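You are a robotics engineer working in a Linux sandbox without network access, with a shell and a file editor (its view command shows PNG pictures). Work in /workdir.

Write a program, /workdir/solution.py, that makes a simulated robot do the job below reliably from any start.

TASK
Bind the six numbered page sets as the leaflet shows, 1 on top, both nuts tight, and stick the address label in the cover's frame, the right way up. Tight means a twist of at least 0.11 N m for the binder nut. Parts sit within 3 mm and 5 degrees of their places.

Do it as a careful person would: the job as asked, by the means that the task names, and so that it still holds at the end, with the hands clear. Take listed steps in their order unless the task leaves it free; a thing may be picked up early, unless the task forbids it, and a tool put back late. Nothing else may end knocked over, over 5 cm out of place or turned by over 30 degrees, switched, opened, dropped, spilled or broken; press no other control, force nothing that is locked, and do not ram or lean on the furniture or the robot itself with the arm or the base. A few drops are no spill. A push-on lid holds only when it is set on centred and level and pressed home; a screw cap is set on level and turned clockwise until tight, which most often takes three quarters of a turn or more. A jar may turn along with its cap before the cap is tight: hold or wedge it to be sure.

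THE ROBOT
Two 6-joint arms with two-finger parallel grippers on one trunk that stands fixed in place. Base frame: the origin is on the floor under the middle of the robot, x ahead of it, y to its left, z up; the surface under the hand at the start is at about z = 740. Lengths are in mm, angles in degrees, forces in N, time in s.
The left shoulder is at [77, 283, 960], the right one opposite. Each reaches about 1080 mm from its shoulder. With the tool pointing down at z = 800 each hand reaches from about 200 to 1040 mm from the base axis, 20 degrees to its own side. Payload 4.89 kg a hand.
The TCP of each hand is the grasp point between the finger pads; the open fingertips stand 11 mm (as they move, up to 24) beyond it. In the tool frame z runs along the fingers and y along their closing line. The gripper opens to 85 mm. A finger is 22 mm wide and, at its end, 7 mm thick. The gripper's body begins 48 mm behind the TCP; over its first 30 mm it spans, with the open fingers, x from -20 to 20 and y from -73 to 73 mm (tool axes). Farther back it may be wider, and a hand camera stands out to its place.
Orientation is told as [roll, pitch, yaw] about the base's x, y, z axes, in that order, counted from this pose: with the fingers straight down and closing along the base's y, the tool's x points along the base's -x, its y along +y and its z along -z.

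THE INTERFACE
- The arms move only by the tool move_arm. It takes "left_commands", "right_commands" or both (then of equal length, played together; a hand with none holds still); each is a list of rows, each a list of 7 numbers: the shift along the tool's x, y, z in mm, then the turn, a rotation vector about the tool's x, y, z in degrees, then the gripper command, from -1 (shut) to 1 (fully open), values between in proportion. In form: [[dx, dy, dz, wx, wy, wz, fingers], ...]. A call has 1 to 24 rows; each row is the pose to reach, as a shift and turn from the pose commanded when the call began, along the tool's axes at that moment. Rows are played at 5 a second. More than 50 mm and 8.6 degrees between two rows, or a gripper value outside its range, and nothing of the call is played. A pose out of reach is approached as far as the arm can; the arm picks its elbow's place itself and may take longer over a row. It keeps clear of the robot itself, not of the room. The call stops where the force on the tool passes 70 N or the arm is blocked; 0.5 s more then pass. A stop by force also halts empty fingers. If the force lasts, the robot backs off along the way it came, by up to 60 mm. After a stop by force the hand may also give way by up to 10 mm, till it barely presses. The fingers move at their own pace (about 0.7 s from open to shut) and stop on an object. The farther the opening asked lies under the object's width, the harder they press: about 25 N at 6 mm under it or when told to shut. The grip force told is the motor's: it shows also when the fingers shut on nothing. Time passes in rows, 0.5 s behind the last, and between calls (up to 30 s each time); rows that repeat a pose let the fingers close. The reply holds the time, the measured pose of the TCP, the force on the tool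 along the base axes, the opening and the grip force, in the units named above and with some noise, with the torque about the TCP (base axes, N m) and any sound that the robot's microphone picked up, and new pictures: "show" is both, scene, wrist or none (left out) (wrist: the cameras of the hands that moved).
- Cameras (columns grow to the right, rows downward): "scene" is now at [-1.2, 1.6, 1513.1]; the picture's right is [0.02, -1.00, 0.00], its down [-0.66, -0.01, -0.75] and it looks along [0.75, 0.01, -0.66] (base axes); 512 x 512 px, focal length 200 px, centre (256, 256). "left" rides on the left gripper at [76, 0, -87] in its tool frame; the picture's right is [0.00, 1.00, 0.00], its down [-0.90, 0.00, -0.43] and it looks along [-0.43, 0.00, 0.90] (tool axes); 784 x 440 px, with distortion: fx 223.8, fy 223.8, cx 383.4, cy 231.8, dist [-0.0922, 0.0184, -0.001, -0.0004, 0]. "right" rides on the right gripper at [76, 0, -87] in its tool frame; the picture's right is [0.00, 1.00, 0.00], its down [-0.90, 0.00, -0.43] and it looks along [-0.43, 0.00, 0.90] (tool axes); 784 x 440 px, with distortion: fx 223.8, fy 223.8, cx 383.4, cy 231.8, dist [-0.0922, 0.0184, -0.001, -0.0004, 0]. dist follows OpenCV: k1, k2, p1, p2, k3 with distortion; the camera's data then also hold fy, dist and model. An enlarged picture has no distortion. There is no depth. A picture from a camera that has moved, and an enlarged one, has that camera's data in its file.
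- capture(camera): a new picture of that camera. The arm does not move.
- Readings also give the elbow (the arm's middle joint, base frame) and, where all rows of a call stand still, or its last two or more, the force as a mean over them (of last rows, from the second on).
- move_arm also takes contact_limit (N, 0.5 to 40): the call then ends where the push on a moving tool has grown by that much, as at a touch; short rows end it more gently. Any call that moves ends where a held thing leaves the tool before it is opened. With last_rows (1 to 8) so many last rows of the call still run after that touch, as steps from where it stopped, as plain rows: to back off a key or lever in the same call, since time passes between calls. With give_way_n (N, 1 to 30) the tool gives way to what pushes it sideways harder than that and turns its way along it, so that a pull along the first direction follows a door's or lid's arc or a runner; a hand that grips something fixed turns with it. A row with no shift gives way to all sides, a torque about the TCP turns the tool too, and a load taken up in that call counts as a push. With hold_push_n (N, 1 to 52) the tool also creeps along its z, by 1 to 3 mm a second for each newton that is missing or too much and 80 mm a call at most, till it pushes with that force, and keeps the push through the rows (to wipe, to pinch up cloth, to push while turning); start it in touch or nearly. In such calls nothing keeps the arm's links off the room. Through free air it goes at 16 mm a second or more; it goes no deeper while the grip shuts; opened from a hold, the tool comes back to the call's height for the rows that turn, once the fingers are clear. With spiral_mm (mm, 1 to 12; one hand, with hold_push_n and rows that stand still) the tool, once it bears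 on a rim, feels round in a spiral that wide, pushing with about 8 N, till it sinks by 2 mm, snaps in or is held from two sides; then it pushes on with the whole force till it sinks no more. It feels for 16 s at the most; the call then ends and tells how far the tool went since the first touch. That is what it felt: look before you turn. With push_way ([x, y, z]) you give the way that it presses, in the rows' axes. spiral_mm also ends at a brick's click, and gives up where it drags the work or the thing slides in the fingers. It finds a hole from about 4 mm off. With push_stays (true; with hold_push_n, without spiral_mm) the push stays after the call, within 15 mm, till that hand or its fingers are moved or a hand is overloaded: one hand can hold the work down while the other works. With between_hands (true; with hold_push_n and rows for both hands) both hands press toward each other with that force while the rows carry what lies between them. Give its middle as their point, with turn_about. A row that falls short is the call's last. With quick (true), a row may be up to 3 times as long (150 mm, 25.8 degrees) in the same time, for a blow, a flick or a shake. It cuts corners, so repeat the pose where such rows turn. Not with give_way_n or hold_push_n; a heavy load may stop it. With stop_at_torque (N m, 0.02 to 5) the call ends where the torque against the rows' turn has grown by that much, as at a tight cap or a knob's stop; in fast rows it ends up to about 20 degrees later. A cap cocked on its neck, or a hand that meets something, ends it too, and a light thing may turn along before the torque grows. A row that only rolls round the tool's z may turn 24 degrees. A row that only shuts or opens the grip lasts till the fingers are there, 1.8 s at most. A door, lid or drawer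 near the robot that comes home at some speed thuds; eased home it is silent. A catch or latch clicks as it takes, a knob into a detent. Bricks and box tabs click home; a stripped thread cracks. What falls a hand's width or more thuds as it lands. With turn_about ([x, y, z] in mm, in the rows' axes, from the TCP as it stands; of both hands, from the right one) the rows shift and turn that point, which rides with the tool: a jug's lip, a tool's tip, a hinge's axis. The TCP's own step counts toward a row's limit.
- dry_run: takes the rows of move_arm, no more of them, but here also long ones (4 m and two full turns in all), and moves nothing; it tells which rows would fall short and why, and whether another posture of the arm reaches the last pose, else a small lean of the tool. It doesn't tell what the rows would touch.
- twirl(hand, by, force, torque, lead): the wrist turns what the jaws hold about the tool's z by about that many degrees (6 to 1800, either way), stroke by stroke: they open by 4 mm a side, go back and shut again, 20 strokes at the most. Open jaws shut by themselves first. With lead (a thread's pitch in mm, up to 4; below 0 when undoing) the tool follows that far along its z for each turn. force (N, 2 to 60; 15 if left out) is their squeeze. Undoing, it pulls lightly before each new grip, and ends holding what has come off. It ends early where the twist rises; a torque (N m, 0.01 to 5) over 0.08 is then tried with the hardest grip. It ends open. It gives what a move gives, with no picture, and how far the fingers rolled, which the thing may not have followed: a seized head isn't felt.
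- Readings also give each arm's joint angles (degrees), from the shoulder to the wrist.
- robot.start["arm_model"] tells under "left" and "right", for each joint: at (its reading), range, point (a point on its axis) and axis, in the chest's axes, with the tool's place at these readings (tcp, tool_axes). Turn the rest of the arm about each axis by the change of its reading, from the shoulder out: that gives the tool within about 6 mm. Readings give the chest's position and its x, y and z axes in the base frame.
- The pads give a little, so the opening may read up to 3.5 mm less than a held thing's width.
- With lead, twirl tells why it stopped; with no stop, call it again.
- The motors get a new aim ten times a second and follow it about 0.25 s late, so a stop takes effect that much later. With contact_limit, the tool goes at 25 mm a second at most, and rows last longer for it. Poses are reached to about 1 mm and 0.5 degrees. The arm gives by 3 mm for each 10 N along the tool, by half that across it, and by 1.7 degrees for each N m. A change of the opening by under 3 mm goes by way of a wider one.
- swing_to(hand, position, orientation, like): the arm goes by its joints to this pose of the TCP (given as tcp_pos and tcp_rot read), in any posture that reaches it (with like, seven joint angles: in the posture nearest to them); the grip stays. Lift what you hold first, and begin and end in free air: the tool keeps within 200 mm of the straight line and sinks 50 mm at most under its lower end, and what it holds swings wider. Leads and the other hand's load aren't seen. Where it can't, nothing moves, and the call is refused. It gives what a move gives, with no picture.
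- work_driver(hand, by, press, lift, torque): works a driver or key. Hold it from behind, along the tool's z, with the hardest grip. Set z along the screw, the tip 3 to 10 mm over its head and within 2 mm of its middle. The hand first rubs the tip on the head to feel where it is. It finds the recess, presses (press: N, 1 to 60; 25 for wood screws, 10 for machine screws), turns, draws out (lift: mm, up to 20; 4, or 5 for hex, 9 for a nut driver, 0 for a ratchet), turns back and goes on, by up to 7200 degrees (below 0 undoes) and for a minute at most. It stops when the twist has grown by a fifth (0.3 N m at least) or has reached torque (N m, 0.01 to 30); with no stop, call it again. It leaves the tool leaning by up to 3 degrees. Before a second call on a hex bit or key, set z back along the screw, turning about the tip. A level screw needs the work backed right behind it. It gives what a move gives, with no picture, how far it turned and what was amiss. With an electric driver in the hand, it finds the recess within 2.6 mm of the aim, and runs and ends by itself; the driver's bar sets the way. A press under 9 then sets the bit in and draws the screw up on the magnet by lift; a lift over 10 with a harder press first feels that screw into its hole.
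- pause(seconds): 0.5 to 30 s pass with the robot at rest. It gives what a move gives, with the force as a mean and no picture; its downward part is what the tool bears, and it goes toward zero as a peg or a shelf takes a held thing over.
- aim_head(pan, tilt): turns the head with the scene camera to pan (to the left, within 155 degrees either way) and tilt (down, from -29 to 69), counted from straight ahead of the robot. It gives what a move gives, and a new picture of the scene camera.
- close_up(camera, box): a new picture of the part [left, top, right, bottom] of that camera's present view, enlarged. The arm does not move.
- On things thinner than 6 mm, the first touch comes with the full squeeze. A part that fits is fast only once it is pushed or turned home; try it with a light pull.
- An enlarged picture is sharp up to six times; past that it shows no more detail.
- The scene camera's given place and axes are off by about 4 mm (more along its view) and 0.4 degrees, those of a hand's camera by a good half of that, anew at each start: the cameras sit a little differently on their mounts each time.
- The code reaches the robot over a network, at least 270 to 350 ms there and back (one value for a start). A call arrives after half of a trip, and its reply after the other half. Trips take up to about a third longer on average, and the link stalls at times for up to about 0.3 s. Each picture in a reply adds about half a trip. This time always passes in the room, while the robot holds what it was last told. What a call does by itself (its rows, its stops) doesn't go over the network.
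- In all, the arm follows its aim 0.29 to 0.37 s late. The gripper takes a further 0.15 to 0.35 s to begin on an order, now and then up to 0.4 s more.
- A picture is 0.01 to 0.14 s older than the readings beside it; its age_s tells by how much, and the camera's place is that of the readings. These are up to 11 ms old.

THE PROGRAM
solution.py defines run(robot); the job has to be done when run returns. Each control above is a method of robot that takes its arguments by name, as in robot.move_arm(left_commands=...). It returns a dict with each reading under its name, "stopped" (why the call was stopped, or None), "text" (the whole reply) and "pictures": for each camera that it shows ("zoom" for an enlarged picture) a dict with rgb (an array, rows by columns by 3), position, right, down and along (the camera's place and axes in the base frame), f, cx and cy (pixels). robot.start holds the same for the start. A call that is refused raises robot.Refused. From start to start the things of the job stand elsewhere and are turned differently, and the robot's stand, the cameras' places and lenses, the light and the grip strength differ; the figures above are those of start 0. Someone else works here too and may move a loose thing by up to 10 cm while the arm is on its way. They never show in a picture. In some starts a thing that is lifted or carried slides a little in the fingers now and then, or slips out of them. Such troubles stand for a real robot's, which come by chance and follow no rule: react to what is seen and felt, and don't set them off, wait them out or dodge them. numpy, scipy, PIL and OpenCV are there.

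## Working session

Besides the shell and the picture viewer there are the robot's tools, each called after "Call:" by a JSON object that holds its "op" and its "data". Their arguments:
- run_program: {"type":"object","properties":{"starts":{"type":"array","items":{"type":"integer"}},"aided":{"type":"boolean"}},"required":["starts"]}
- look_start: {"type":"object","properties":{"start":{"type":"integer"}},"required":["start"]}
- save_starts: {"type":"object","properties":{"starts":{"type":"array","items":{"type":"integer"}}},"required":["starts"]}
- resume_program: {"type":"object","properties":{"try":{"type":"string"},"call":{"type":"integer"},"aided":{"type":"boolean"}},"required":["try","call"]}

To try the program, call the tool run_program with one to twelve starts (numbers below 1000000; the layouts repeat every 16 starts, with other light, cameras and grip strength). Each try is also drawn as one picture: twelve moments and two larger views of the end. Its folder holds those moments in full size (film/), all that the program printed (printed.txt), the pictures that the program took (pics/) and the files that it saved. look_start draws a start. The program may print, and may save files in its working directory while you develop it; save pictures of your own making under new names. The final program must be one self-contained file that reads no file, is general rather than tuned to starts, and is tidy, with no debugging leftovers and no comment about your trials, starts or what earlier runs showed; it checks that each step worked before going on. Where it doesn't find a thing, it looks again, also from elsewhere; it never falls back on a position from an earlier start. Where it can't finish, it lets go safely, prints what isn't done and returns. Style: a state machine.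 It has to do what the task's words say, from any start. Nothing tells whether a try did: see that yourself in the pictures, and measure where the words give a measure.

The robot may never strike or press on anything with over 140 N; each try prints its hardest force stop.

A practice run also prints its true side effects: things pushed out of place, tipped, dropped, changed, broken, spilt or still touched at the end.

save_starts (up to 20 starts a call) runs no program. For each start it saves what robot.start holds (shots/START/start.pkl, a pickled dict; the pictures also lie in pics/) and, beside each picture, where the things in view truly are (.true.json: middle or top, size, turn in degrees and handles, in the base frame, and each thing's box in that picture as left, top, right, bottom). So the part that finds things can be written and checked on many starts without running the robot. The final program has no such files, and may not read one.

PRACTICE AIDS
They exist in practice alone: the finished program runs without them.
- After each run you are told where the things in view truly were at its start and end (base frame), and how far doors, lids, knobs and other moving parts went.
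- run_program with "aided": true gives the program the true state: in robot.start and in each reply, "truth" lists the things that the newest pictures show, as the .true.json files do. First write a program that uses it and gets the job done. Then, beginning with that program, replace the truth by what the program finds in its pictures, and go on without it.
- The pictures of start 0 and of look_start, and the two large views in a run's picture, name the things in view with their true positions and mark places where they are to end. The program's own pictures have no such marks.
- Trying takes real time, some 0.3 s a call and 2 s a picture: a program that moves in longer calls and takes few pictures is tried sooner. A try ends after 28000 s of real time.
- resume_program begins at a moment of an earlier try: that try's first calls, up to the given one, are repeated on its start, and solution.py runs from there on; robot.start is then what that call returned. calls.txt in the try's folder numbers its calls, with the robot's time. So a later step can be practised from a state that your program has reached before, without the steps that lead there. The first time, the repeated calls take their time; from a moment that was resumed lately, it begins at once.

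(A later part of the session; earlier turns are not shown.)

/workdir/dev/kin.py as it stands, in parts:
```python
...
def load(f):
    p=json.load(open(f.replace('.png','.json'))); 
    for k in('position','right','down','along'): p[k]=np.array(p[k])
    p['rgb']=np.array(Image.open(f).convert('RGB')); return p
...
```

View /tmp/m.png

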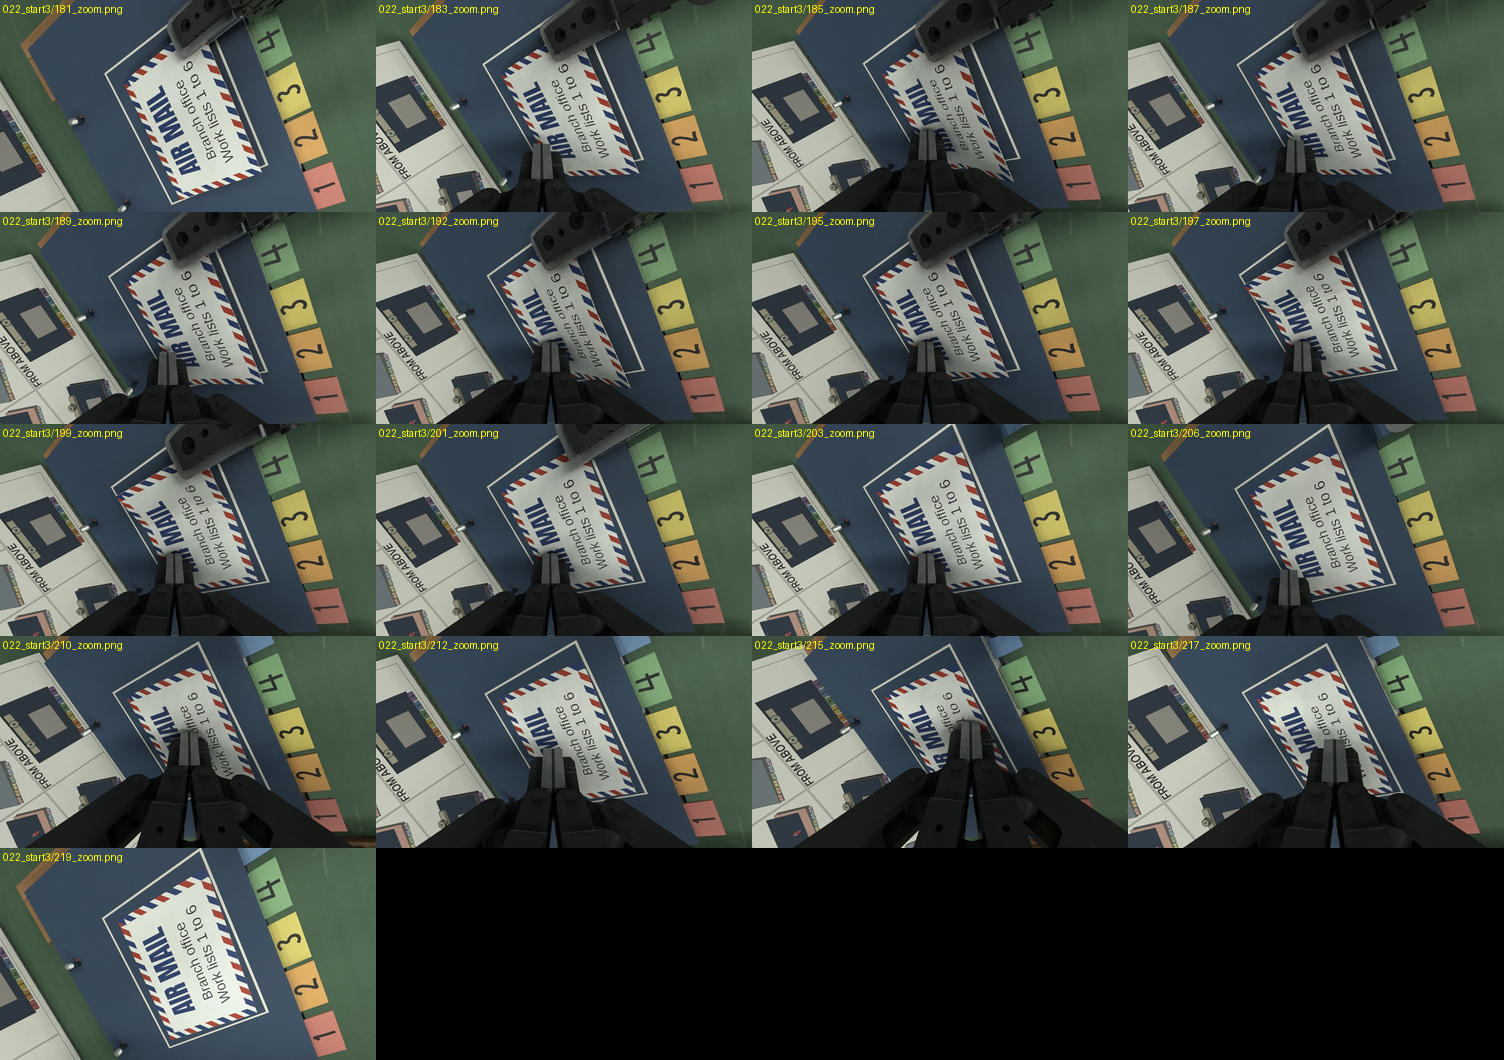

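```bash
cd /workdir; ls; ls dev runs; cat dev/lib.py dev/lib2.py
```

```text
dev
pics
runs
shots
solution.py
start0
dev:
e1.py
e10.py
e11.py
e12.py
e13.py
e14.py
e15.py
e16.py
e17.py
e2.py
e3.py
e4.py
e5.py
e6.py
e7.py
e8.py
e9.py
kin.py
lib.py
lib2.py
mont.py
vis.py

runs:
002_start3
003_start3
004_start3
005_start3
006_start1
006_start10
006_start3
006_start6
007_start3
008_start3
009_start3
010_start3
011_start3
012_start3
013_start3
014_start12
014_start2
014_start3
014_start6
015_start10
015_start11
015_start13
015_start14
015_start6
015_start7
016_start11
016_start13
016_start6
016_start7
017_start10
017_start13
017_start26
017_start7
018_start10
018_start11
018_start13
018_start7
019_start12
019_start7
019_start8
020_start10
020_start13
020_start7
021_start3
022_start3
import numpy as np, cv2, math
from scipy.spatial.transform import Rotation as Rot
R0=np.diag([-1.,1.,-1.])
def rpy(r,p,y): return Rot.from_euler('xyz',[r,p,y],degrees=True).as_matrix()@R0
def to_rpy(R): return Rot.from_matrix(R@R0).as_euler('xyz',degrees=True)
def rot(axis,deg):
    a=np.array(axis,float); return Rot.from_rotvec(a/np.linalg.norm(a)*math.radians(deg)).as_matrix()
X,Y,Z=np.eye(3)
def V(*a): return np.array(a,float)
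class Bot:
    def __init__(s,robot):
        s.r=robot; s.last=robot.start; s.cmd={}; s.grip={}
        for h in('left','right'):
            s.cmd[h]=s.pose(h); s.grip[h]=1.0 if s.last[h+'_width']>80 else (-1.0 if s.last[h+'_finger_force']>3 else s.last[h+'_width']/42.5-1)
    def pose(s,h): return np.array(s.last[h+'_tcp_pos'],float),rpy(*s.last[h+'_tcp_rot'])
    def say(s,h,tag=''):
        l=s.last
        print(tag,'t',l['time'],h,l[h+'_tcp_pos'],l[h+'_tcp_rot'],'F',l[h+'_contact_force'],'T',l[h+'_ft_torque'],'w',l[h+'_width'],l[h+'_finger_force'],'J',l[h+'_joint angles'],l['stopped'])
    def go(s,h,p=None,R=None,mm=None,step=45,deg=8,hold=0,**kw):
        p0,Rs=s.cmd[h]=s.pose(h)
        p=p0 if p is None else np.array(p,float); R=Rs if R is None else R
        if mm is not None: s.grip[h]=mm/42.5-1
        rv=Rot.from_matrix(Rs.T@R).as_rotvec()
        n=max(1,math.ceil(np.linalg.norm(p-p0)/step),math.ceil(math.degrees(np.linalg.norm(rv))/deg))
        poses=[(p0+(p-p0)*k/n,Rs@Rot.from_rotvec(rv*k/n).as_matrix()) for k in range(1,n+1)]+[(p,R)]*hold
        return s.play(h,poses,**kw)
    def play(s,h,poses,**kw):
        for i in range(0,len(poses),24):
            p0,Rs=s.pose(h)
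            rows=[list(Rs.T@(q-p0))+list(np.degrees(Rot.from_matrix(Rs.T@Q).as_rotvec()))+[s.grip[h]] for q,Q in poses[i:i+24]]
            rows=[[float(v) for v in r] for r in rows]
            s.last=s.r.move_arm(**{h+'_commands':rows},**kw)
            s.cmd[h]=poses[i:i+24][-1]
            if s.last['stopped']:
                s.cmd[h]=s.pose(h); print('STOP',s.last['stopped']); break
        return s.last
    def swing(s,h,p,R,like=None):
        kw={} if like is None else {'like':list(like)}
        s.last=s.r.swing_to(hand=h,position=[float(v) for v in p],orientation=[float(v) for v in to_rpy(R)],**kw)
        s.cmd[h]=(np.array(p,float),R); return s.last
    def wait(s,t=0.5):
        s.last=s.r.pause(seconds=t); return s.last
    def fingers(s,h,mm):
        s.grip[h]=mm/42.5-1
        s.last=s.r.move_arm(**{h+'_commands':[[0,0,0,0,0,0,s.grip[h]]]*2}); return s.last
    def tr(s,name):
        print([(t['name'],t['centre'],t['yaw'],t['tilt'],t['foot_top_z']) for t in s.lastpic.get('truth',[]) if name in t['name']])
    def cap(s,c):
        s.lastpic=s.r.capture(camera=c); return s.lastpic['pictures'][c]
    def zoom(s,c,box):
        return s.r.close_up(camera=c,box=[int(round(b)) for b in box])['pictures']['zoom']
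    def look(s,c,pt,half=60,pic=None):
        pic=pic or s.cap(c)
        u,v=project(pic,pt)
        H,W=pic['rgb'].shape[:2]
        hx=half*W/H
        u=min(max(u,hx),W-hx); v=min(max(v,half),H-half)
        return s.zoom(c,[u-hx,v-half,u+hx,v+half])
def project(pic,P):
    d=np.asarray(P,float)-pic['position']
    z=d@np.array(pic['along']); x=d@np.array(pic['right'])/z; y=d@np.array(pic['down'])/z
    if pic.get('dist') is not None:
        k1,k2,p1,p2,k3=pic['dist']; r2=x*x+y*y; g=1+k1*r2+k2*r2*r2+k3*r2**3
        x,y=x*g+2*p1*x*y+p2*(r2+2*x*x),y*g+p1*(r2+2*y*y)+2*p2*x*y
    return np.stack([pic['cx']+pic['f']*x,pic['cy']+pic.get('fy',pic['f'])*y],-1)
def truth(d,name):
    return [t for t in d['truth'] if name in t['name']]
CAM_AT=V(76,0,-87); CAM_ALONG=V(-0.4305,0,0.9026); CAM_DOWN=V(-0.9026,0,-0.4305)
BASE={'left':V(60,420,960),'right':V(60,-420,960)}
def posture(h,p,R):
    w=p-242*R[:,2]; d=w-BASE[h]; r=math.hypot(d[0],d[1]); off=134 if h=='right' else -134
    head=math.atan2(d[1],d[0])-math.asin(off/r)
    n=V(-math.sin(head),math.cos(head),0); a=np.cross(R[:,2],n); a/=np.linalg.norm(a)
    e=w-100*a-off*n-BASE[h]
    spin=math.degrees(math.atan2(np.cross(-a,R[:,0])@R[:,2],-a@R[:,0]))
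    return 817-np.linalg.norm(e),spin
def hand_R(head,tilt,spin): return rot(Z,head)@rot(Y,-tilt)@rot(Z,spin)@R0
def heading(h,p): return math.degrees(math.atan2(p[1]-BASE[h][1],p[0]-BASE[h][0]))
def view(h,M,spin,tilt,dist=190,off=5):
    for t in range(tilt,70,3):
        R=hand_R(heading(h,M),t,spin)
        d=CAM_ALONG*math.cos(math.radians(off))-CAM_DOWN*math.sin(math.radians(off))
        p=M-R@(CAM_AT+dist*d)
        if posture(h,p,R)[0]>20: return p,R
def travel(b,h,p,R,**kw):
    p0,Ra=b.pose(h)
    s0=posture(h,p0,Ra)[1]; s1=posture(h,p,R)[1]
    A=Ra@rot(Z,-s0); B=R@rot(Z,-s1)
    rv=Rot.from_matrix(A.T@B).as_rotvec()
    n=max(1,math.ceil(np.linalg.norm(p-p0)/45),math.ceil((abs(s1-s0)+math.degrees(np.linalg.norm(rv)))/8.3))
    return b.play(h,[(p0+(p-p0)*k/n,A@Rot.from_rotvec(rv*k/n).as_matrix()@rot(Z,s0+(s1-s0)*k/n)) for k in range(1,n+1)],**kw)
from scipy.optimize import least_squares
import pickle
LOG=open('log.txt','w')
def log(*a):
    print(*a,file=LOG,flush=True)
np.set_printoptions(precision=2,suppress=True,linewidth=170)
def unit(v): return v/np.linalg.norm(v)
def ortho(pic,origin,u,v,half,res):
    nu,nv=int(round(half[0]/res)),int(round(half[1]/res))
    a,b=np.meshgrid(np.arange(-nu,nu+1)*res,np.arange(-nv,nv+1)*res)
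    P=origin+a[...,None]*u+b[...,None]*v
    uv=project(pic,P).astype(np.float32)-0.5
    return cv2.remap(pic['rgb'].astype(np.float32),uv[...,0],uv[...,1],cv2.INTER_CUBIC,borderMode=cv2.BORDER_REPLICATE)
def peak(S):
    j,i=np.unravel_index(np.argmax(S),S.shape)
    di=dj=0
    if 0<i<S.shape[1]-1: di=0.5*(S[j,i-1]-S[j,i+1])/(S[j,i-1]-2*S[j,i]+S[j,i+1]-1e-9)
    if 0<j<S.shape[0]-1: dj=0.5*(S[j-1,i]-S[j+1,i])/(S[j-1,i]-2*S[j,i]+S[j+1,i]-1e-9)
    return np.array([i+di,j+dj])-(np.array(S.shape[::-1])-1)/2,S[j,i]
def edge_kernel(d,w=1,s=0.35):
    K=-d*np.exp(-d*d/(2*s*s))*w; K[K>0]/=K[K>0].sum(); K[K<0]/=-K[K<0].sum(); return K.astype(np.float32)
def tip(pic,guess,reach=12,res=0.15,L=8,r=2.5):
    im=ortho(pic,guess,X,Y,(reach+8,reach+8),res)
    f=np.log(im.min(2).clip(0)+15)
    c=pic['position']; foot=(c-guess)[:2]*L/(c[2]-guess[2]+L)
    n=int(8/res); a,b=np.meshgrid(np.arange(-n,n+1)*res,np.arange(-n,n+1)*res)
    t=np.clip((a*foot[0]+b*foot[1])/(foot@foot+1e-9),0,1)
    K=edge_kernel(np.hypot(a-t*foot[0],b-t*foot[1])-r,np.where(t<0.99,1,0.2))
    q,s=peak(cv2.matchTemplate(f,K,cv2.TM_CCORR))
    return guess+V(q[0],q[1],0)*res,s
def hole(pic,guess,u,v,reach=7,res=0.15,r=3.4):
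    im=ortho(pic,guess,u,v,(reach+5,reach+5),res)
    l=np.log(cv2.GaussianBlur(im,(0,0),1).clip(0)+15)
    f=np.linalg.norm(l-np.median(l.reshape(-1,3),0),axis=2).clip(0,0.4).astype(np.float32)
    n=int(5/res); a,b=np.meshgrid(np.arange(-n,n+1)*res,np.arange(-n,n+1)*res)
    q,s=peak(cv2.matchTemplate(f,edge_kernel(np.hypot(a,b)-r),cv2.TM_CCORR))
    return guess+(q[0]*u+q[1]*v)*res,s
def fixcam(pic,x):
    C=np.stack([pic['right'],pic['down'],pic['along']],1); D=C@Rot.from_rotvec(np.radians(x[3:6])).as_matrix()
    return dict(pic,position=pic['position']+C@x[:3],right=D[:,0],down=D[:,1],along=D[:,2])
LENS={}
CAL={'left':np.zeros(6),'right':np.zeros(6)}
def shot(b,h,pt,half_mm):
    if h not in LENS: LENS[h]=b.r.start['pictures'].get(h) or b.cap(h)
    p,R=b.pose(h)
    cam=dict(LENS[h],position=p+R@CAM_AT,right=R[:,1],down=R@CAM_DOWN,along=R@CAM_ALONG)
    half=max(37,min(219,cam['f']*half_mm/((pt-cam['position'])@cam['along'])))
    u,v=project(cam,pt); hx=half*784/440
    u=min(max(u,hx),784-hx); v=min(max(v,half),440-half)
    b.lastpic=b.r.close_up(camera=h,box=[int(round(q)) for q in(u-hx,v-half,u+hx,v+half)])
    return fixcam(b.lastpic['pictures']['zoom'],CAL[h])
def calibrate(b,h,M):
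    obs=[]
    for spin,tilt in((90,15),(-20,5),(-90,15),(-150,30)):
        if spin==-20: continue
        p,R=view(h,M,spin,tilt,dist=190 if spin!=-150 else 240)
        travel(b,h,p,R)
        pic=shot(b,h,M,55)
        for sg in(-1,1):
            q,s=tip(pic,M+40*sg*Y); obs.append((pic,sg,q)); log('tip',q,s)
    def res(x):
        out=[]
        for pic,sg,p in obs:
            C=np.stack([pic['right'],pic['down'],pic['along']],1)
            d=C@Rot.from_rotvec(np.radians(x[3:6])).apply(C.T@(p-pic['position']))
            o=pic['position']+C@x[:3]
            q=o+d*(M[2]-o[2])/d[2]
            t=M[:2]+x[6:8]+sg*40*V(-math.sin(x[8]/57.3),math.cos(x[8]/57.3))
            out+=list((q[:2]-t)/0.15)
        return np.r_[out,x[:3]/2,x[3:6]/0.25]
    r=least_squares(res,np.zeros(9)); log('cal',r.x,'res',r.fun[:-6]*0.15)
    CAL[h]=r.x[:6]
    return M+V(r.x[6],r.x[7],0),r.x[8]
def st(b,h,tag=''):
    l=b.last
    log(tag,'t',l['time'],h[0],l[h+'_tcp_pos'],l[h+'_tcp_rot'],'F',l[h+'_contact_force'],'T',l[h+'_ft_torque'],'w',l[h+'_width'],l[h+'_finger_force'],l['stopped'] or '',l.get('sound',''),l.get('heard',''))
def path(b,h,ways,step=45,deg=8.2,**kw):
    p0,Ra=b.pose(h); poses=[]
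    for p,R in ways:
        rv=Rot.from_matrix(Ra.T@R).as_rotvec()
        n=max(1,math.ceil(np.linalg.norm(p-p0)/step),math.ceil(math.degrees(np.linalg.norm(rv))/deg))
        poses+=[(p0+(p-p0)*k/n,Ra@Rot.from_rotvec(rv*k/n).as_matrix()) for k in range(1,n+1)]
        p0,Ra=p,R
    return b.play(h,poses,**kw)
def settle(b,h,p,R,tol=0.5,n=5,tag='settle',zw=1):
    for k in range(n):
        q,Q=b.pose(h)
        e=(p-q)*V(1,1,zw); a=np.degrees(Rot.from_matrix(R@Q.T).as_rotvec())
        log(tag,e,a)
        if np.linalg.norm(e)<tol and np.linalg.norm(a)<0.25: return
        b.go(h,p,R)
def trr(b,name):
    log([(t['name'],t['centre'],t['yaw'],t['tilt'],t['foot_top_z']) for t in b.lastpic.get('truth',[]) if name in t['name']])
def sheet(b,name,xs,ys,zb,k,M,yaw):
    L='left'
    top=zb+148
    for lean in range(0,40,10):
        Rg=rot(X,-lean)@rpy(0,0,90)
        if posture(L,V(xs,ys,top+5+45),Rg)[0]>8: break
    G=V(xs,ys,top+5); bottom=V(xs,ys,zb)
    b.grip[L]=16/42.5-1
    path(b,L,[(V(xs-60,ys,top+110),rot(Y,-20)@Rg),(G+V(0,0,40),Rg)]); st(b,L,'hover')
    b.go(L,G,Rg,step=15); st(b,L,'down')
    b.fingers(L,0); st(b,L,'shut')
    G,Rg=b.pose(L)
    def at(bot,th): Q=rot(Y,-th); return bot+Q@(G-bottom),Q@Rg
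    path(b,L,[at(bottom+V(0,0,45),0),at(bottom+V(8,0,80),10),at(bottom+V(5,0,125),25),at(bottom+V(0,0,185),45),
              at(V(min(xs,M[0]-150),ys-80,960),65),at(V(M[0]-170,M[1]+60,950),78),at(V(M[0]-120,M[1],870),80),at(V(M[0]+12,M[1],846),80)])
    st(b,L,'over')
    p,R=b.pose(L); Q=R@Rg.T
    n=Q@X; u=Q@-Z; v=Q@Y
    Hm=p+Q@(bottom+V(0,0,12)-G); Hm=Hm-n*((Hm-p)@n)+1.2*n
    pic=shot(b,'right',Hm,55); trr(b,name)
    H=[]
    for sg in(-1,1):
        q,s=hole(pic,Hm+40*sg*v,u,v); log('hole',q,q-Hm-40*sg*v,s); H.append(q-1.2*n)
    log('spacing',np.linalg.norm(H[1]-H[0]))
    v=unit(H[1]-H[0]); F=np.stack([np.cross(v,n),v,n],1); Hm=(H[0]+H[1])/2
    Ft=rot(Z,yaw)@rot(Y,10)
    Q=Ft@F.T; Rt=Q@R; off=Q@(p-Hm)
    tgt=lambda z: V(M[0],M[1],z)+off
    b.go(L,tgt(840),Rt)
    settle(b,L,tgt(840),Rt)
    st(b,L,'above')
    for z in(836,833,830,802+2.4*k+7):
        b.go(L,tgt(z),Rt,step=3); st(b,L,'z%d '%z+str(b.pose(L)[0]-tgt(z)))
    b.fingers(L,10); st(b,L,'open')
    p,R=b.pose(L)
    b.go(L,p+Q@F[:,0]*-50,R,step=10); st(b,L,'back')
    shot(b,'right',M-V(50,0,20),110); trr(b,name)
    path(b,L,[(V(M[0]-300,M[1]+40,930),rot(Y,10)@R),(V(M[0]-260,M[1]+200,1020),rot(Y,40)@R)]); st(b,L,'away')
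```

```bash
cd /workdir; cat dev/e5.py dev/e6.py dev/e8.py dev/e17.py; cat dev/kin.py dev/vis.py dev/mont.py
```

```text
def run(robot):
    b=Bot(robot)
    c=[t for t in robot.start['truth'] if 'yellow' in t['name']][0]['centre']
    M=V(c[0]+123+62,c[1]-290,834.3)
    b.go('left',[600,380,1100],rpy(0,0,90))
    M,yaw=calibrate(b,'right',M)
    log('M',M,yaw,'CAL',CAL)
    for k,(name,slot) in enumerate((('purple',3),('blue',1),('green',4),('yellow',0),('orange',5),('red',2),('cover',6))):
        log('==',name)
        sheet(b,name,c[0]+34*slot,c[1],748+4*slot,k,M,yaw)
def run(robot):
    b=Bot(robot); h='right'
    CAL['right']=V(-0.62,-1.92,2.16,-0.03,-0.29,0.01)
    M=V(872,0,834.3)
    pic=shot(b,h,M,55)
    P=[tip(pic,M+40*sg*Y)[0] for sg in(-1,1)]; log('posts',P)
    M=(P[0]+P[1])/2; yaw=math.degrees(math.atan2(*(P[1]-P[0])[1::-1])); log(M,yaw)
    b.go('left',[560,380,1100],rpy(0,0,90))
    B=V(921,-261,749); ang=-22
    d=rot(Z,ang)@X
    R=hand_R(ang,15,180)
    b.grip[h]=40/42.5-1
    travel(b,h,B+V(-20,0,170),R)
    b.go(h,B+V(0,0,70),R); st(b,h,'hover')
    pic=shot(b,h,B,70)
    H=[hole(pic,B+40*sg*d,X,Y) for sg in(-1,1)]; log('barholes',H)
    B=(H[0][0]+H[1][0])/2; d=unit(H[1][0]-H[0][0]); ang=math.degrees(math.atan2(d[1],d[0]))
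    R=hand_R(ang,15,180)
    b.fingers(h,0); st(b,h,'shut in air')
    b.go(h,V(B[0],B[1],775)-20*R[:,2]+V(0,0,0),R)
    b.go(h,V(B[0],B[1],745)-20*R[:,2],R,contact_limit=3); st(b,h,'touch bar top with shut tips')
    b.go(h,b.pose(h)[0]+V(0,0,25),R)
    b.fingers(h,30)
    G=V(B[0],B[1],745)-20*R[:,2]+V(0,0,2)
    b.go(h,G+V(0,0,10),R); b.go(h,G,R,step=5); st(b,h,'down')
    shot(b,h,B,60)
    b.fingers(h,0); st(b,h,'shut')
    G,R=b.pose(h)
    b.go(h,G+V(0,0,130),R); st(b,h,'lift')
    p,Q=b.pose(h); T=Q@R.T
    pic=shot(b,h,p+T@(B+20*d-G),60); trr(b,'bar')
    q,s=hole(pic,p+T@(B+40*d-G),T@X,T@Y); log('in hand',q-(p+T@(B+40*d-G)),s)
    loc=Q.T@(q-p); loc[1]=0
    Rt=hand_R(yaw,15,180)
    tgt=lambda z: V(P[1][0],P[1][1],z+9)-Rt@loc
    travel(b,h,V(800,-150,930),Rt)
    b.go(h,tgt(850),Rt); st(b,h,'over')
    pic=shot(b,h,M+20*Y,60); trr(b,'bar')
    b.go(h,tgt(839),Rt); settle(b,h,tgt(839),Rt,tol=0.7,n=3)
    for z in(834,830,825,821):
        b.go(h,tgt(z),Rt,step=3); st(b,h,'z%d '%z+str(b.pose(h)[0]-tgt(z)))
    b.fingers(h,30); st(b,h,'open')
    b.go(h,b.pose(h)[0]+V(0,0,60)-30*Rt[:,2],Rt)
    pic=shot(b,h,M,80); trr(b,'bar')
    # nut
    N=V(788,-243,753)
    R=hand_R(0,0,0)
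    b.grip[h]=45/42.5-1
    travel(b,h,V(788,-243,900),R)
    b.go(h,N+V(25,0,60),R)
    pic=shot(b,h,N,30)
    q,s=hole(pic,N,X,Y,r=3.0); log('nut',q,s); N=q
    b.go(h,N+V(0,0,30),R); b.go(h,N+V(0,0,12),R,step=6); st(b,h,'down')
    b.fingers(h,0); st(b,h,'shut')
    G,R=b.pose(h)
    b.go(h,G+V(0,0,130),R); st(b,h,'lift')
    p,Q=b.pose(h); T=Q@R.T
    pic=shot(b,h,p+T@(N-G),25); trr(b,'nut')
    q,s=hole(pic,p+T@(N-G),T@X,T@Y,r=3.0); log('in hand',q-(p+T@(N-G)),s)
    loc=Q.T@(q-p); log(loc); loc[1]=0
    Rt=hand_R(0,0,0)
    tgt=lambda z: V(P[0][0],P[0][1],z+13)-Rt@loc
    b.go(h,tgt(860),Rt)
    pic=shot(b,h,P[0]+V(0,0,12),30)
    b.go(h,tgt(839),Rt); settle(b,h,tgt(839),Rt,tol=0.7,n=3)
    pic=shot(b,h,P[0],30)
def run(robot):
    b=Bot(robot); h='right'
    CAL['right']=V(-0.62,-1.92,2.16,-0.03,-0.29,0.01)
    p,R=b.pose(h); st(b,h)
    def nut(): log('   ',[(t['centre'],t['yaw'],t['tilt'],t['foot_top_z']) for t in b.last.get('truth',[]) if ('nut' in t['name'] and t['centre'][2]>800) or 'post' in t['name']])
    b.go(h,p-V(0,0,8.5),R,step=2); st(b,h,'push'); nut()
    b.fingers(h,36); st(b,h,'open'); nut()
    b.go(h,p+V(0,0,30),R); nut()
    pic=shot(b,h,V(872,-39,846),30)
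    N,s=hole(pic,V(872.6,-39,846),X,Y,r=3.0); log('nut',N,s)
    P=V(872.6,-39,0)
    tilt=25; hd=heading(h,P); A=60
    def pose(a,zb):
        R=hand_R(hd+a,tilt,0); return V(P[0],P[1],zb+6.5)-23.5*R[:,2],R
    zb=833
    p,R=pose(A,zb); b.go(h,p+V(0,0,30),R); b.go(h,p,R,step=10); st(b,h,'ready')
    def twist():
        l=b.last; F=V(*l[h+'_contact_force']); T=V(*l[h+'_ft_torque']); return T[2]+np.cross((b.pose(h)[0]-P)/1000,F)[2]
    for k in range(22):
        b.grip[h]=-1
        b.play(h,[b.pose(h)]+[pose(a,zb) for a in np.linspace(A,-A,16)[1:]],stop_at_torque=0.12); st(b,h,'stroke %d %.3f'%(k,twist())); nut()
        if b.last['stopped']:
            a=math.degrees(math.atan2(*b.pose(h)[1][1::-1,2]))-hd
            b.wait(0.5); log('twist',twist())
            if zb<829.3: break
        zb-=0.8*2*A/360
        b.grip[h]=36/42.5-1
        a=math.degrees(math.atan2(*b.pose(h)[1][1::-1,2]))-hd
        b.play(h,[b.pose(h)]+[pose(a,zb) for a in np.linspace(a,A,6)[1:]]+[pose(A,zb)],quick=True); st(b,h,'   back'); 
    b.grip[h]=36/42.5-1
    b.play(h,[b.pose(h)]+[pose(a,zb) for a in np.linspace(a,A,6)[1:]]+[pose(A,zb)],quick=True)
    b.fingers(h,0)
    for a in np.arange(A,-A,-6):
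        b.play(h,[pose(a,zb)]); st(b,h,'creep %d %.3f'%(a,twist())); nut()
    log(b.last['text'])
def run(robot):
    b=Bot(robot); h='right'; L='left'
    C=V(869,-389,815); yaw=6; off=-45; tilt=72
    u=rot(Z,yaw)@X; v=rot(Z,yaw)@Y
    H=C-11.3*u+V(0,0,0.3)+off*v
    F=V(794.7,0,819.3)
    def see(tag,hh=h,pic=True):
        st(b,hh,tag)
        if pic: shot(b,'left',F,70); trr(b,'address'); trr(b,'post binder')
    RL=hand_R(heading(L,F),20,90)
    tipL=lambda a,c,z: F+V(a,c,z)-24*RL[:,2]
    b.grip[L]=-1
    travel(b,L,tipL(20,60,110),RL)
    b.grip[h]=24/42.5-1
    R=hand_R(yaw,tilt,-90)
    G=H-30*R[:,2]
    b.go(h,b.pose(h)[0]+V(-60,-60,60))
    travel(b,h,G-70*u+V(0,0,100),R); b.go(h,G-45*u,R); b.go(h,G,R,step=10); see('at',pic=0)
    b.fingers(h,0)
    G,R=b.pose(h)
    b.go(h,G+Z*10,R,step=1.5); see('peeled',pic=0)
    b.go(h,G+Z*70,R,step=10)
    R=hand_R(0,tilt,-90)
    at=lambda z: F+V(-11.3,off,z)-30*R[:,2]
    b.go(h,at(70)-V(30,0,0),R); b.go(h,at(45),R); b.go(h,at(12),R,step=5); see('z12')
    b.go(L,tipL(22,20,20),RL); see('hover',L)
    b.go(L,tipL(22,20,-4),RL,contact_limit=8,step=3); see('pressed',L); st(b,h)
    b.go(L,tipL(22,20,15),RL); see('lifted',L)
    b.go(h,at(12)-4*X,R); see('pull test')
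    b.go(h,at(12),R)
    b.go(L,tipL(22,20,-4),RL,contact_limit=8,step=3); see('pressed',L)
    b.fingers(h,6); see('open')
    for k in (4,10,20,50):
        b.go(h,at(12)-k*R[:,2],R,step=3); see('back%d'%k)
    b.go(L,tipL(22,20,25),RL); see('lifted',L)
    b.go(h,at(60)-120*R[:,2],R)
    for a in (0,-22):
        b.go(L,tipL(a,0,10),RL); b.go(L,tipL(a,0,-4),RL,contact_limit=8,step=3); see('pressed %d'%a,L)
        b.go(L,tipL(a,0,25),RL); see('lifted',L)
    b.go(L,tipL(20,40,100),RL); see('end',L)
import numpy as np, pickle, json, math
from lib import *
from PIL import Image
class Kin:
    def __init__(s,start,h):
        m=start['arm_model'][h]; s.at=np.array(m['at']); s.rng=np.array(m['range'],float)
        C=np.array(start['chest position']); 
        s.pt=np.array(m['point'])+C; s.ax=np.array(m['axis']); s.tcp=np.array(m['tcp'])+C; s.R=np.array(m['tool_axes']).T
    def fk(s,q,full=False):
        R=np.eye(3); t=np.zeros(3); P=[];A=[]
        for i in range(7):
            P.append(R@s.pt[i]+t); A.append(R@s.ax[i])
            if i==2: continue
            Q=Rot.from_rotvec(s.ax[i]/np.linalg.norm(s.ax[i])*math.radians(q[i]-s.at[i])).as_matrix()
            t=R@(s.pt[i]-Q@s.pt[i])+t; R=R@Q
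        if full: return R@s.tcp+t,R@s.R,np.array(P),np.array(A)
        return R@s.tcp+t,R@s.R
    def ik(s,p,R,q0=None,it=100):
        q=np.array(s.at if q0 is None else q0,float)
        for k in range(it):
            t,Q,P,A=s.fk(q,True)
            e=np.r_[p-t,200*Rot.from_matrix(R@Q.T).as_rotvec()]
            if np.linalg.norm(e)<0.05: break
            J=np.vstack([np.cross(A,t-P).T,200*A.T])
            dq=np.degrees(np.linalg.solve(J.T@J+30*np.eye(7),J.T@e))
            dq*=min(1,15/np.abs(dq).max())
            q=np.clip(q+dq,s.rng[:,0],s.rng[:,1])
        return q,np.linalg.norm(e)
def load(f):
    p=json.load(open(f.replace('.png','.json'))); 
    for k in('position','right','down','along'): p[k]=np.array(p[k])
    p['rgb']=np.array(Image.open(f).convert('RGB')); return p
def ray(pic,uv):
    uv=np.asarray(uv,float)
    x=(uv[...,0]-pic['cx'])/pic['f']; y=(uv[...,1]-pic['cy'])/pic.get('fy',pic['f'])
    if pic.get('dist') is not None:
        k1,k2,p1,p2,k3=pic['dist']; xd,yd=x,y
        for _ in range(30):
            r2=x*x+y*y; g=1+k1*r2+k2*r2*r2+k3*r2**3
            x,y=(xd-2*p1*x*y-p2*(r2+2*x*x))/g,(yd-p1*(r2+2*y*y)-2*p2*x*y)/g
    return x[...,None]*pic['right']+y[...,None]*pic['down']+pic['along']
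def onz(pic,uv,z):
    d=ray(pic,uv); return pic['position']+d*((z-pic['position'][2])/d[...,2])[...,None]
def tri(obs):
    A=np.zeros((3,3));b=np.zeros(3)
    for pic,uv in obs:
        d=ray(pic,uv); d/=np.linalg.norm(d); M=np.eye(3)-np.outer(d,d); A+=M; b+=M@pic['position']
    return np.linalg.solve(A,b)
from kin import *
import glob
from scipy.optimize import least_squares
def ortho(pic,origin,u,v,half,res):
    nu,nv=int(round(half[0]/res)),int(round(half[1]/res))
    a,b=np.meshgrid(np.arange(-nu,nu+1)*res,np.arange(-nv,nv+1)*res)
    P=origin+a[...,None]*u+b[...,None]*v
    uv=project(pic,P).astype(np.float32)-OFFS
    return cv2.remap(pic['rgb'].astype(np.float32),uv[...,0],uv[...,1],cv2.INTER_CUBIC,borderMode=cv2.BORDER_REPLICATE)
OFFS=0.5
def peak(S):
    j,i=np.unravel_index(np.argmax(S),S.shape); 
    di=dj=0
    if 0<i<S.shape[1]-1: di=0.5*(S[j,i-1]-S[j,i+1])/(S[j,i-1]-2*S[j,i]+S[j,i+1]-1e-9)
    if 0<j<S.shape[0]-1: dj=0.5*(S[j-1,i]-S[j+1,i])/(S[j-1,i]-2*S[j,i]+S[j+1,i]-1e-9)
    return np.array([i+di,j+dj]),S[j,i]
def tip(pic,guess,reach=12,res=0.15,L=8,r=2.5):
    im=ortho(pic,guess,X,Y,(reach+9,reach+9),res)
    f=np.log(im.min(2).clip(0)+15)
    c=pic['position']; foot=(c-guess)[:2]*L/(c[2]-guess[2]+L)
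    n=int(8/res); a,b=np.meshgrid(np.arange(-n,n+1)*res,np.arange(-n,n+1)*res)
    t=np.clip((a*foot[0]+b*foot[1])/(foot@foot+1e-9),0,1)
    d=np.hypot(a-t*foot[0],b-t*foot[1])-r
    w=np.where(t<0.99,1,0.2)
    K=-d*np.exp(-d*d/(2*0.35**2))*w; K[K>0]/=K[K>0].sum(); K[K<0]/=-K[K<0].sum()
    S=cv2.matchTemplate(f,K.astype(np.float32),cv2.TM_CCORR)
    q,s=peak(S); q=(q-(np.array(S.shape[::-1])-1)/2)*res
    return guess+V(q[0],q[1],0),s,im
if __name__=='__main__':
    np.set_printoptions(precision=2,suppress=True,linewidth=150)
    rows=[]
    for s,(bx,by) in {3:(810,0),1:(860,100),10:(810,-200),6:(810,50)}.items():
        fs=sorted(glob.glob(f'../runs/006_start{s}/pics/*zoom.png'))[-4:]
        row=[];obs=[]
        for f in fs:
            pic=load(f)
            for sg in(-1,1):
                g=V(bx+62,by+40*sg,836)
                p,sc,im=tip(pic,g)
                im2=ortho(pic,p,X,Y,(9,9),0.08).clip(0,255).astype(np.uint8)
                cv2.circle(im2,(im2.shape[1]//2,im2.shape[0]//2),31,(255,0,0),1)
                row.append(im2); obs.append((pic,sg,p)); print(s,f[-12:],p-g,round(sc,2))
        rows.append(np.hstack(row))
        def res(x):
            out=[]
            for pic,sg,p in obs:
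                C=np.stack([pic['right'],pic['down'],pic['along']],1)
                d=C.T@(p-pic['position']); d=C@Rot.from_rotvec(np.radians(x[3:6])).apply(d)
                o=pic['position']+C@x[:3]
                q=o+d*(836-o[2])/d[2]
                t=V(bx+62+x[6],by+x[7])+sg*40*V(-math.sin(x[8]/57.3),math.cos(x[8]/57.3))
                out+=list((q[:2]-t)/0.15)
            return np.r_[out,x[:3]/2,x[3:6]/0.25]
        r=least_squares(res,np.zeros(9)); print('cal',r.x,'\n res',r.fun[:16]*0.15)
    Image.fromarray(np.vstack(rows)).save('../pics/m.png')
import sys
from PIL import Image, ImageDraw
def mont(files,out,cols=2,scale=1.0,rot=0):
    ims=[Image.open(f).convert('RGB').rotate(rot,expand=True) for f in files]
    ims=[i.resize((int(i.width*scale),int(i.height*scale)),Image.LANCZOS) for i in ims]
    w=max(i.width for i in ims);h=max(i.height for i in ims)
    rows=(len(ims)+cols-1)//cols
    W=Image.new('RGB',(w*cols,h*rows))
    for k,i in enumerate(ims):
        ImageDraw.Draw(i).text((3,3),'/'.join(files[k].split('/')[-3::2]),fill=(255,255,0))
        W.paste(i,((k%cols)*w,(k//cols)*h))
    W.save(out)
if __name__=='__main__':
    sc=sys.argv[3].split(',')
    mont(sys.argv[4:],sys.argv[1],int(sys.argv[2]),float(sc[0]),int(sc[1]) if len(sc)>1 else 0)
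```

View /workdir/start0/pics/000_scene.png

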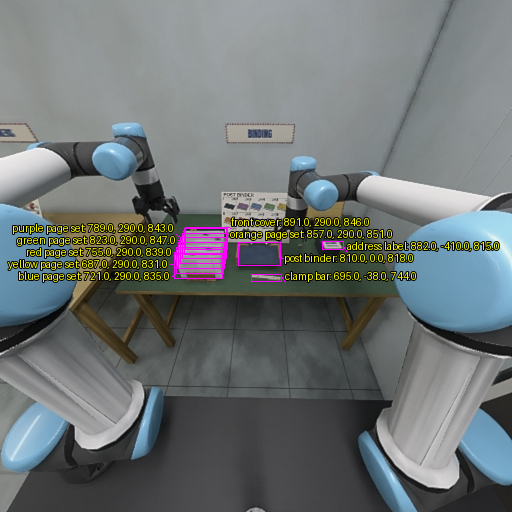

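```bash
cd /workdir; ls shots/0 shots/0/pics; python3 -c "
import json
for t in json.load(open('shots/0/pics/000_scene.true.json')): print(t)
" | cut -c1-400; ls runs/006_start3/pics runs/022_start3 runs/022_start3/pics; cat dev/e4.py
```

```text
shots/0:
pics
start.pkl

shots/0/pics:
000_left.json
000_left.png
000_left.true.json
000_right.json
000_right.png
000_right.true.json
000_scene.json
000_scene.png
000_scene.true.json
time_s
things
runs/006_start3/pics:
000_left.json
000_left.png
000_right.json
000_right.png
000_scene.json
000_scene.png
004_scene.json
004_scene.png
005_zoom.json
005_zoom.png
006_left.json
006_left.png
007_right.json
007_right.png
010_right.json
010_right.png
011_zoom.json
011_zoom.png
013_right.json
013_right.png
014_zoom.json
014_zoom.png
017_right.json
017_right.png
018_zoom.json
018_zoom.png
020_right.json
020_right.png
021_zoom.json
021_zoom.png

runs/022_start3:
calls.txt
film
film.png
log.txt
pics
printed.txt
solution.py

runs/022_start3/pics:
180_left.json
180_left.png
181_zoom.json
181_zoom.png
183_zoom.json
183_zoom.png
185_zoom.json
185_zoom.png
187_zoom.json
187_zoom.png
189_zoom.json
189_zoom.png
192_zoom.json
192_zoom.png
195_zoom.json
195_zoom.png
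197_zoom.json
197_zoom.png
199_zoom.json
199_zoom.png
201_zoom.json
201_zoom.png
203_zoom.json
203_zoom.png
206_zoom.json
206_zoom.png
210_zoom.json
210_zoom.png
212_zoom.json
212_zoom.png
215_zoom.json
215_zoom.png
217_zoom.json
217_zoom.png
219_zoom.json
219_zoom.png
import time
def run(robot):
    b=Bot(robot)
    t0=time.time()
    h='right'
    b.go('left',[600,380,1100],rpy(0,0,0))
    b.go('right',[600,-330,1100],rpy(0,0,0))
    r=robot.aim_head(pan=0,tilt=42)
    b.zoom('scene',[150,175,362,300])
    b.cap('left'); b.cap('right')
    T=b.lastpic['truth']
    c=[t for t in T if 'yellow' in t['name']][0]['centre']
    M=V(c[0]+123+62,c[1]-290,836)
    print([(t['name'],t['centre'],t['yaw'],t['size']) for t in T if t['name'] in('leaflet','label feeder')])
    for spin,tilt in((90,15),(0,5),(-90,15),(-150,30)):
        p,R=view(h,M,spin,tilt)
        travel(b,h,p,R); b.say(h,str(posture(h,p,R)))
        pic=b.cap(h)
        b.look(h,M,65,pic)
    print([(t['name'],t['centre'],t['yaw'],t['size']) for t in b.lastpic['truth'] if t['name'] in('leaflet','label feeder')])
    print(time.time()-t0)
```

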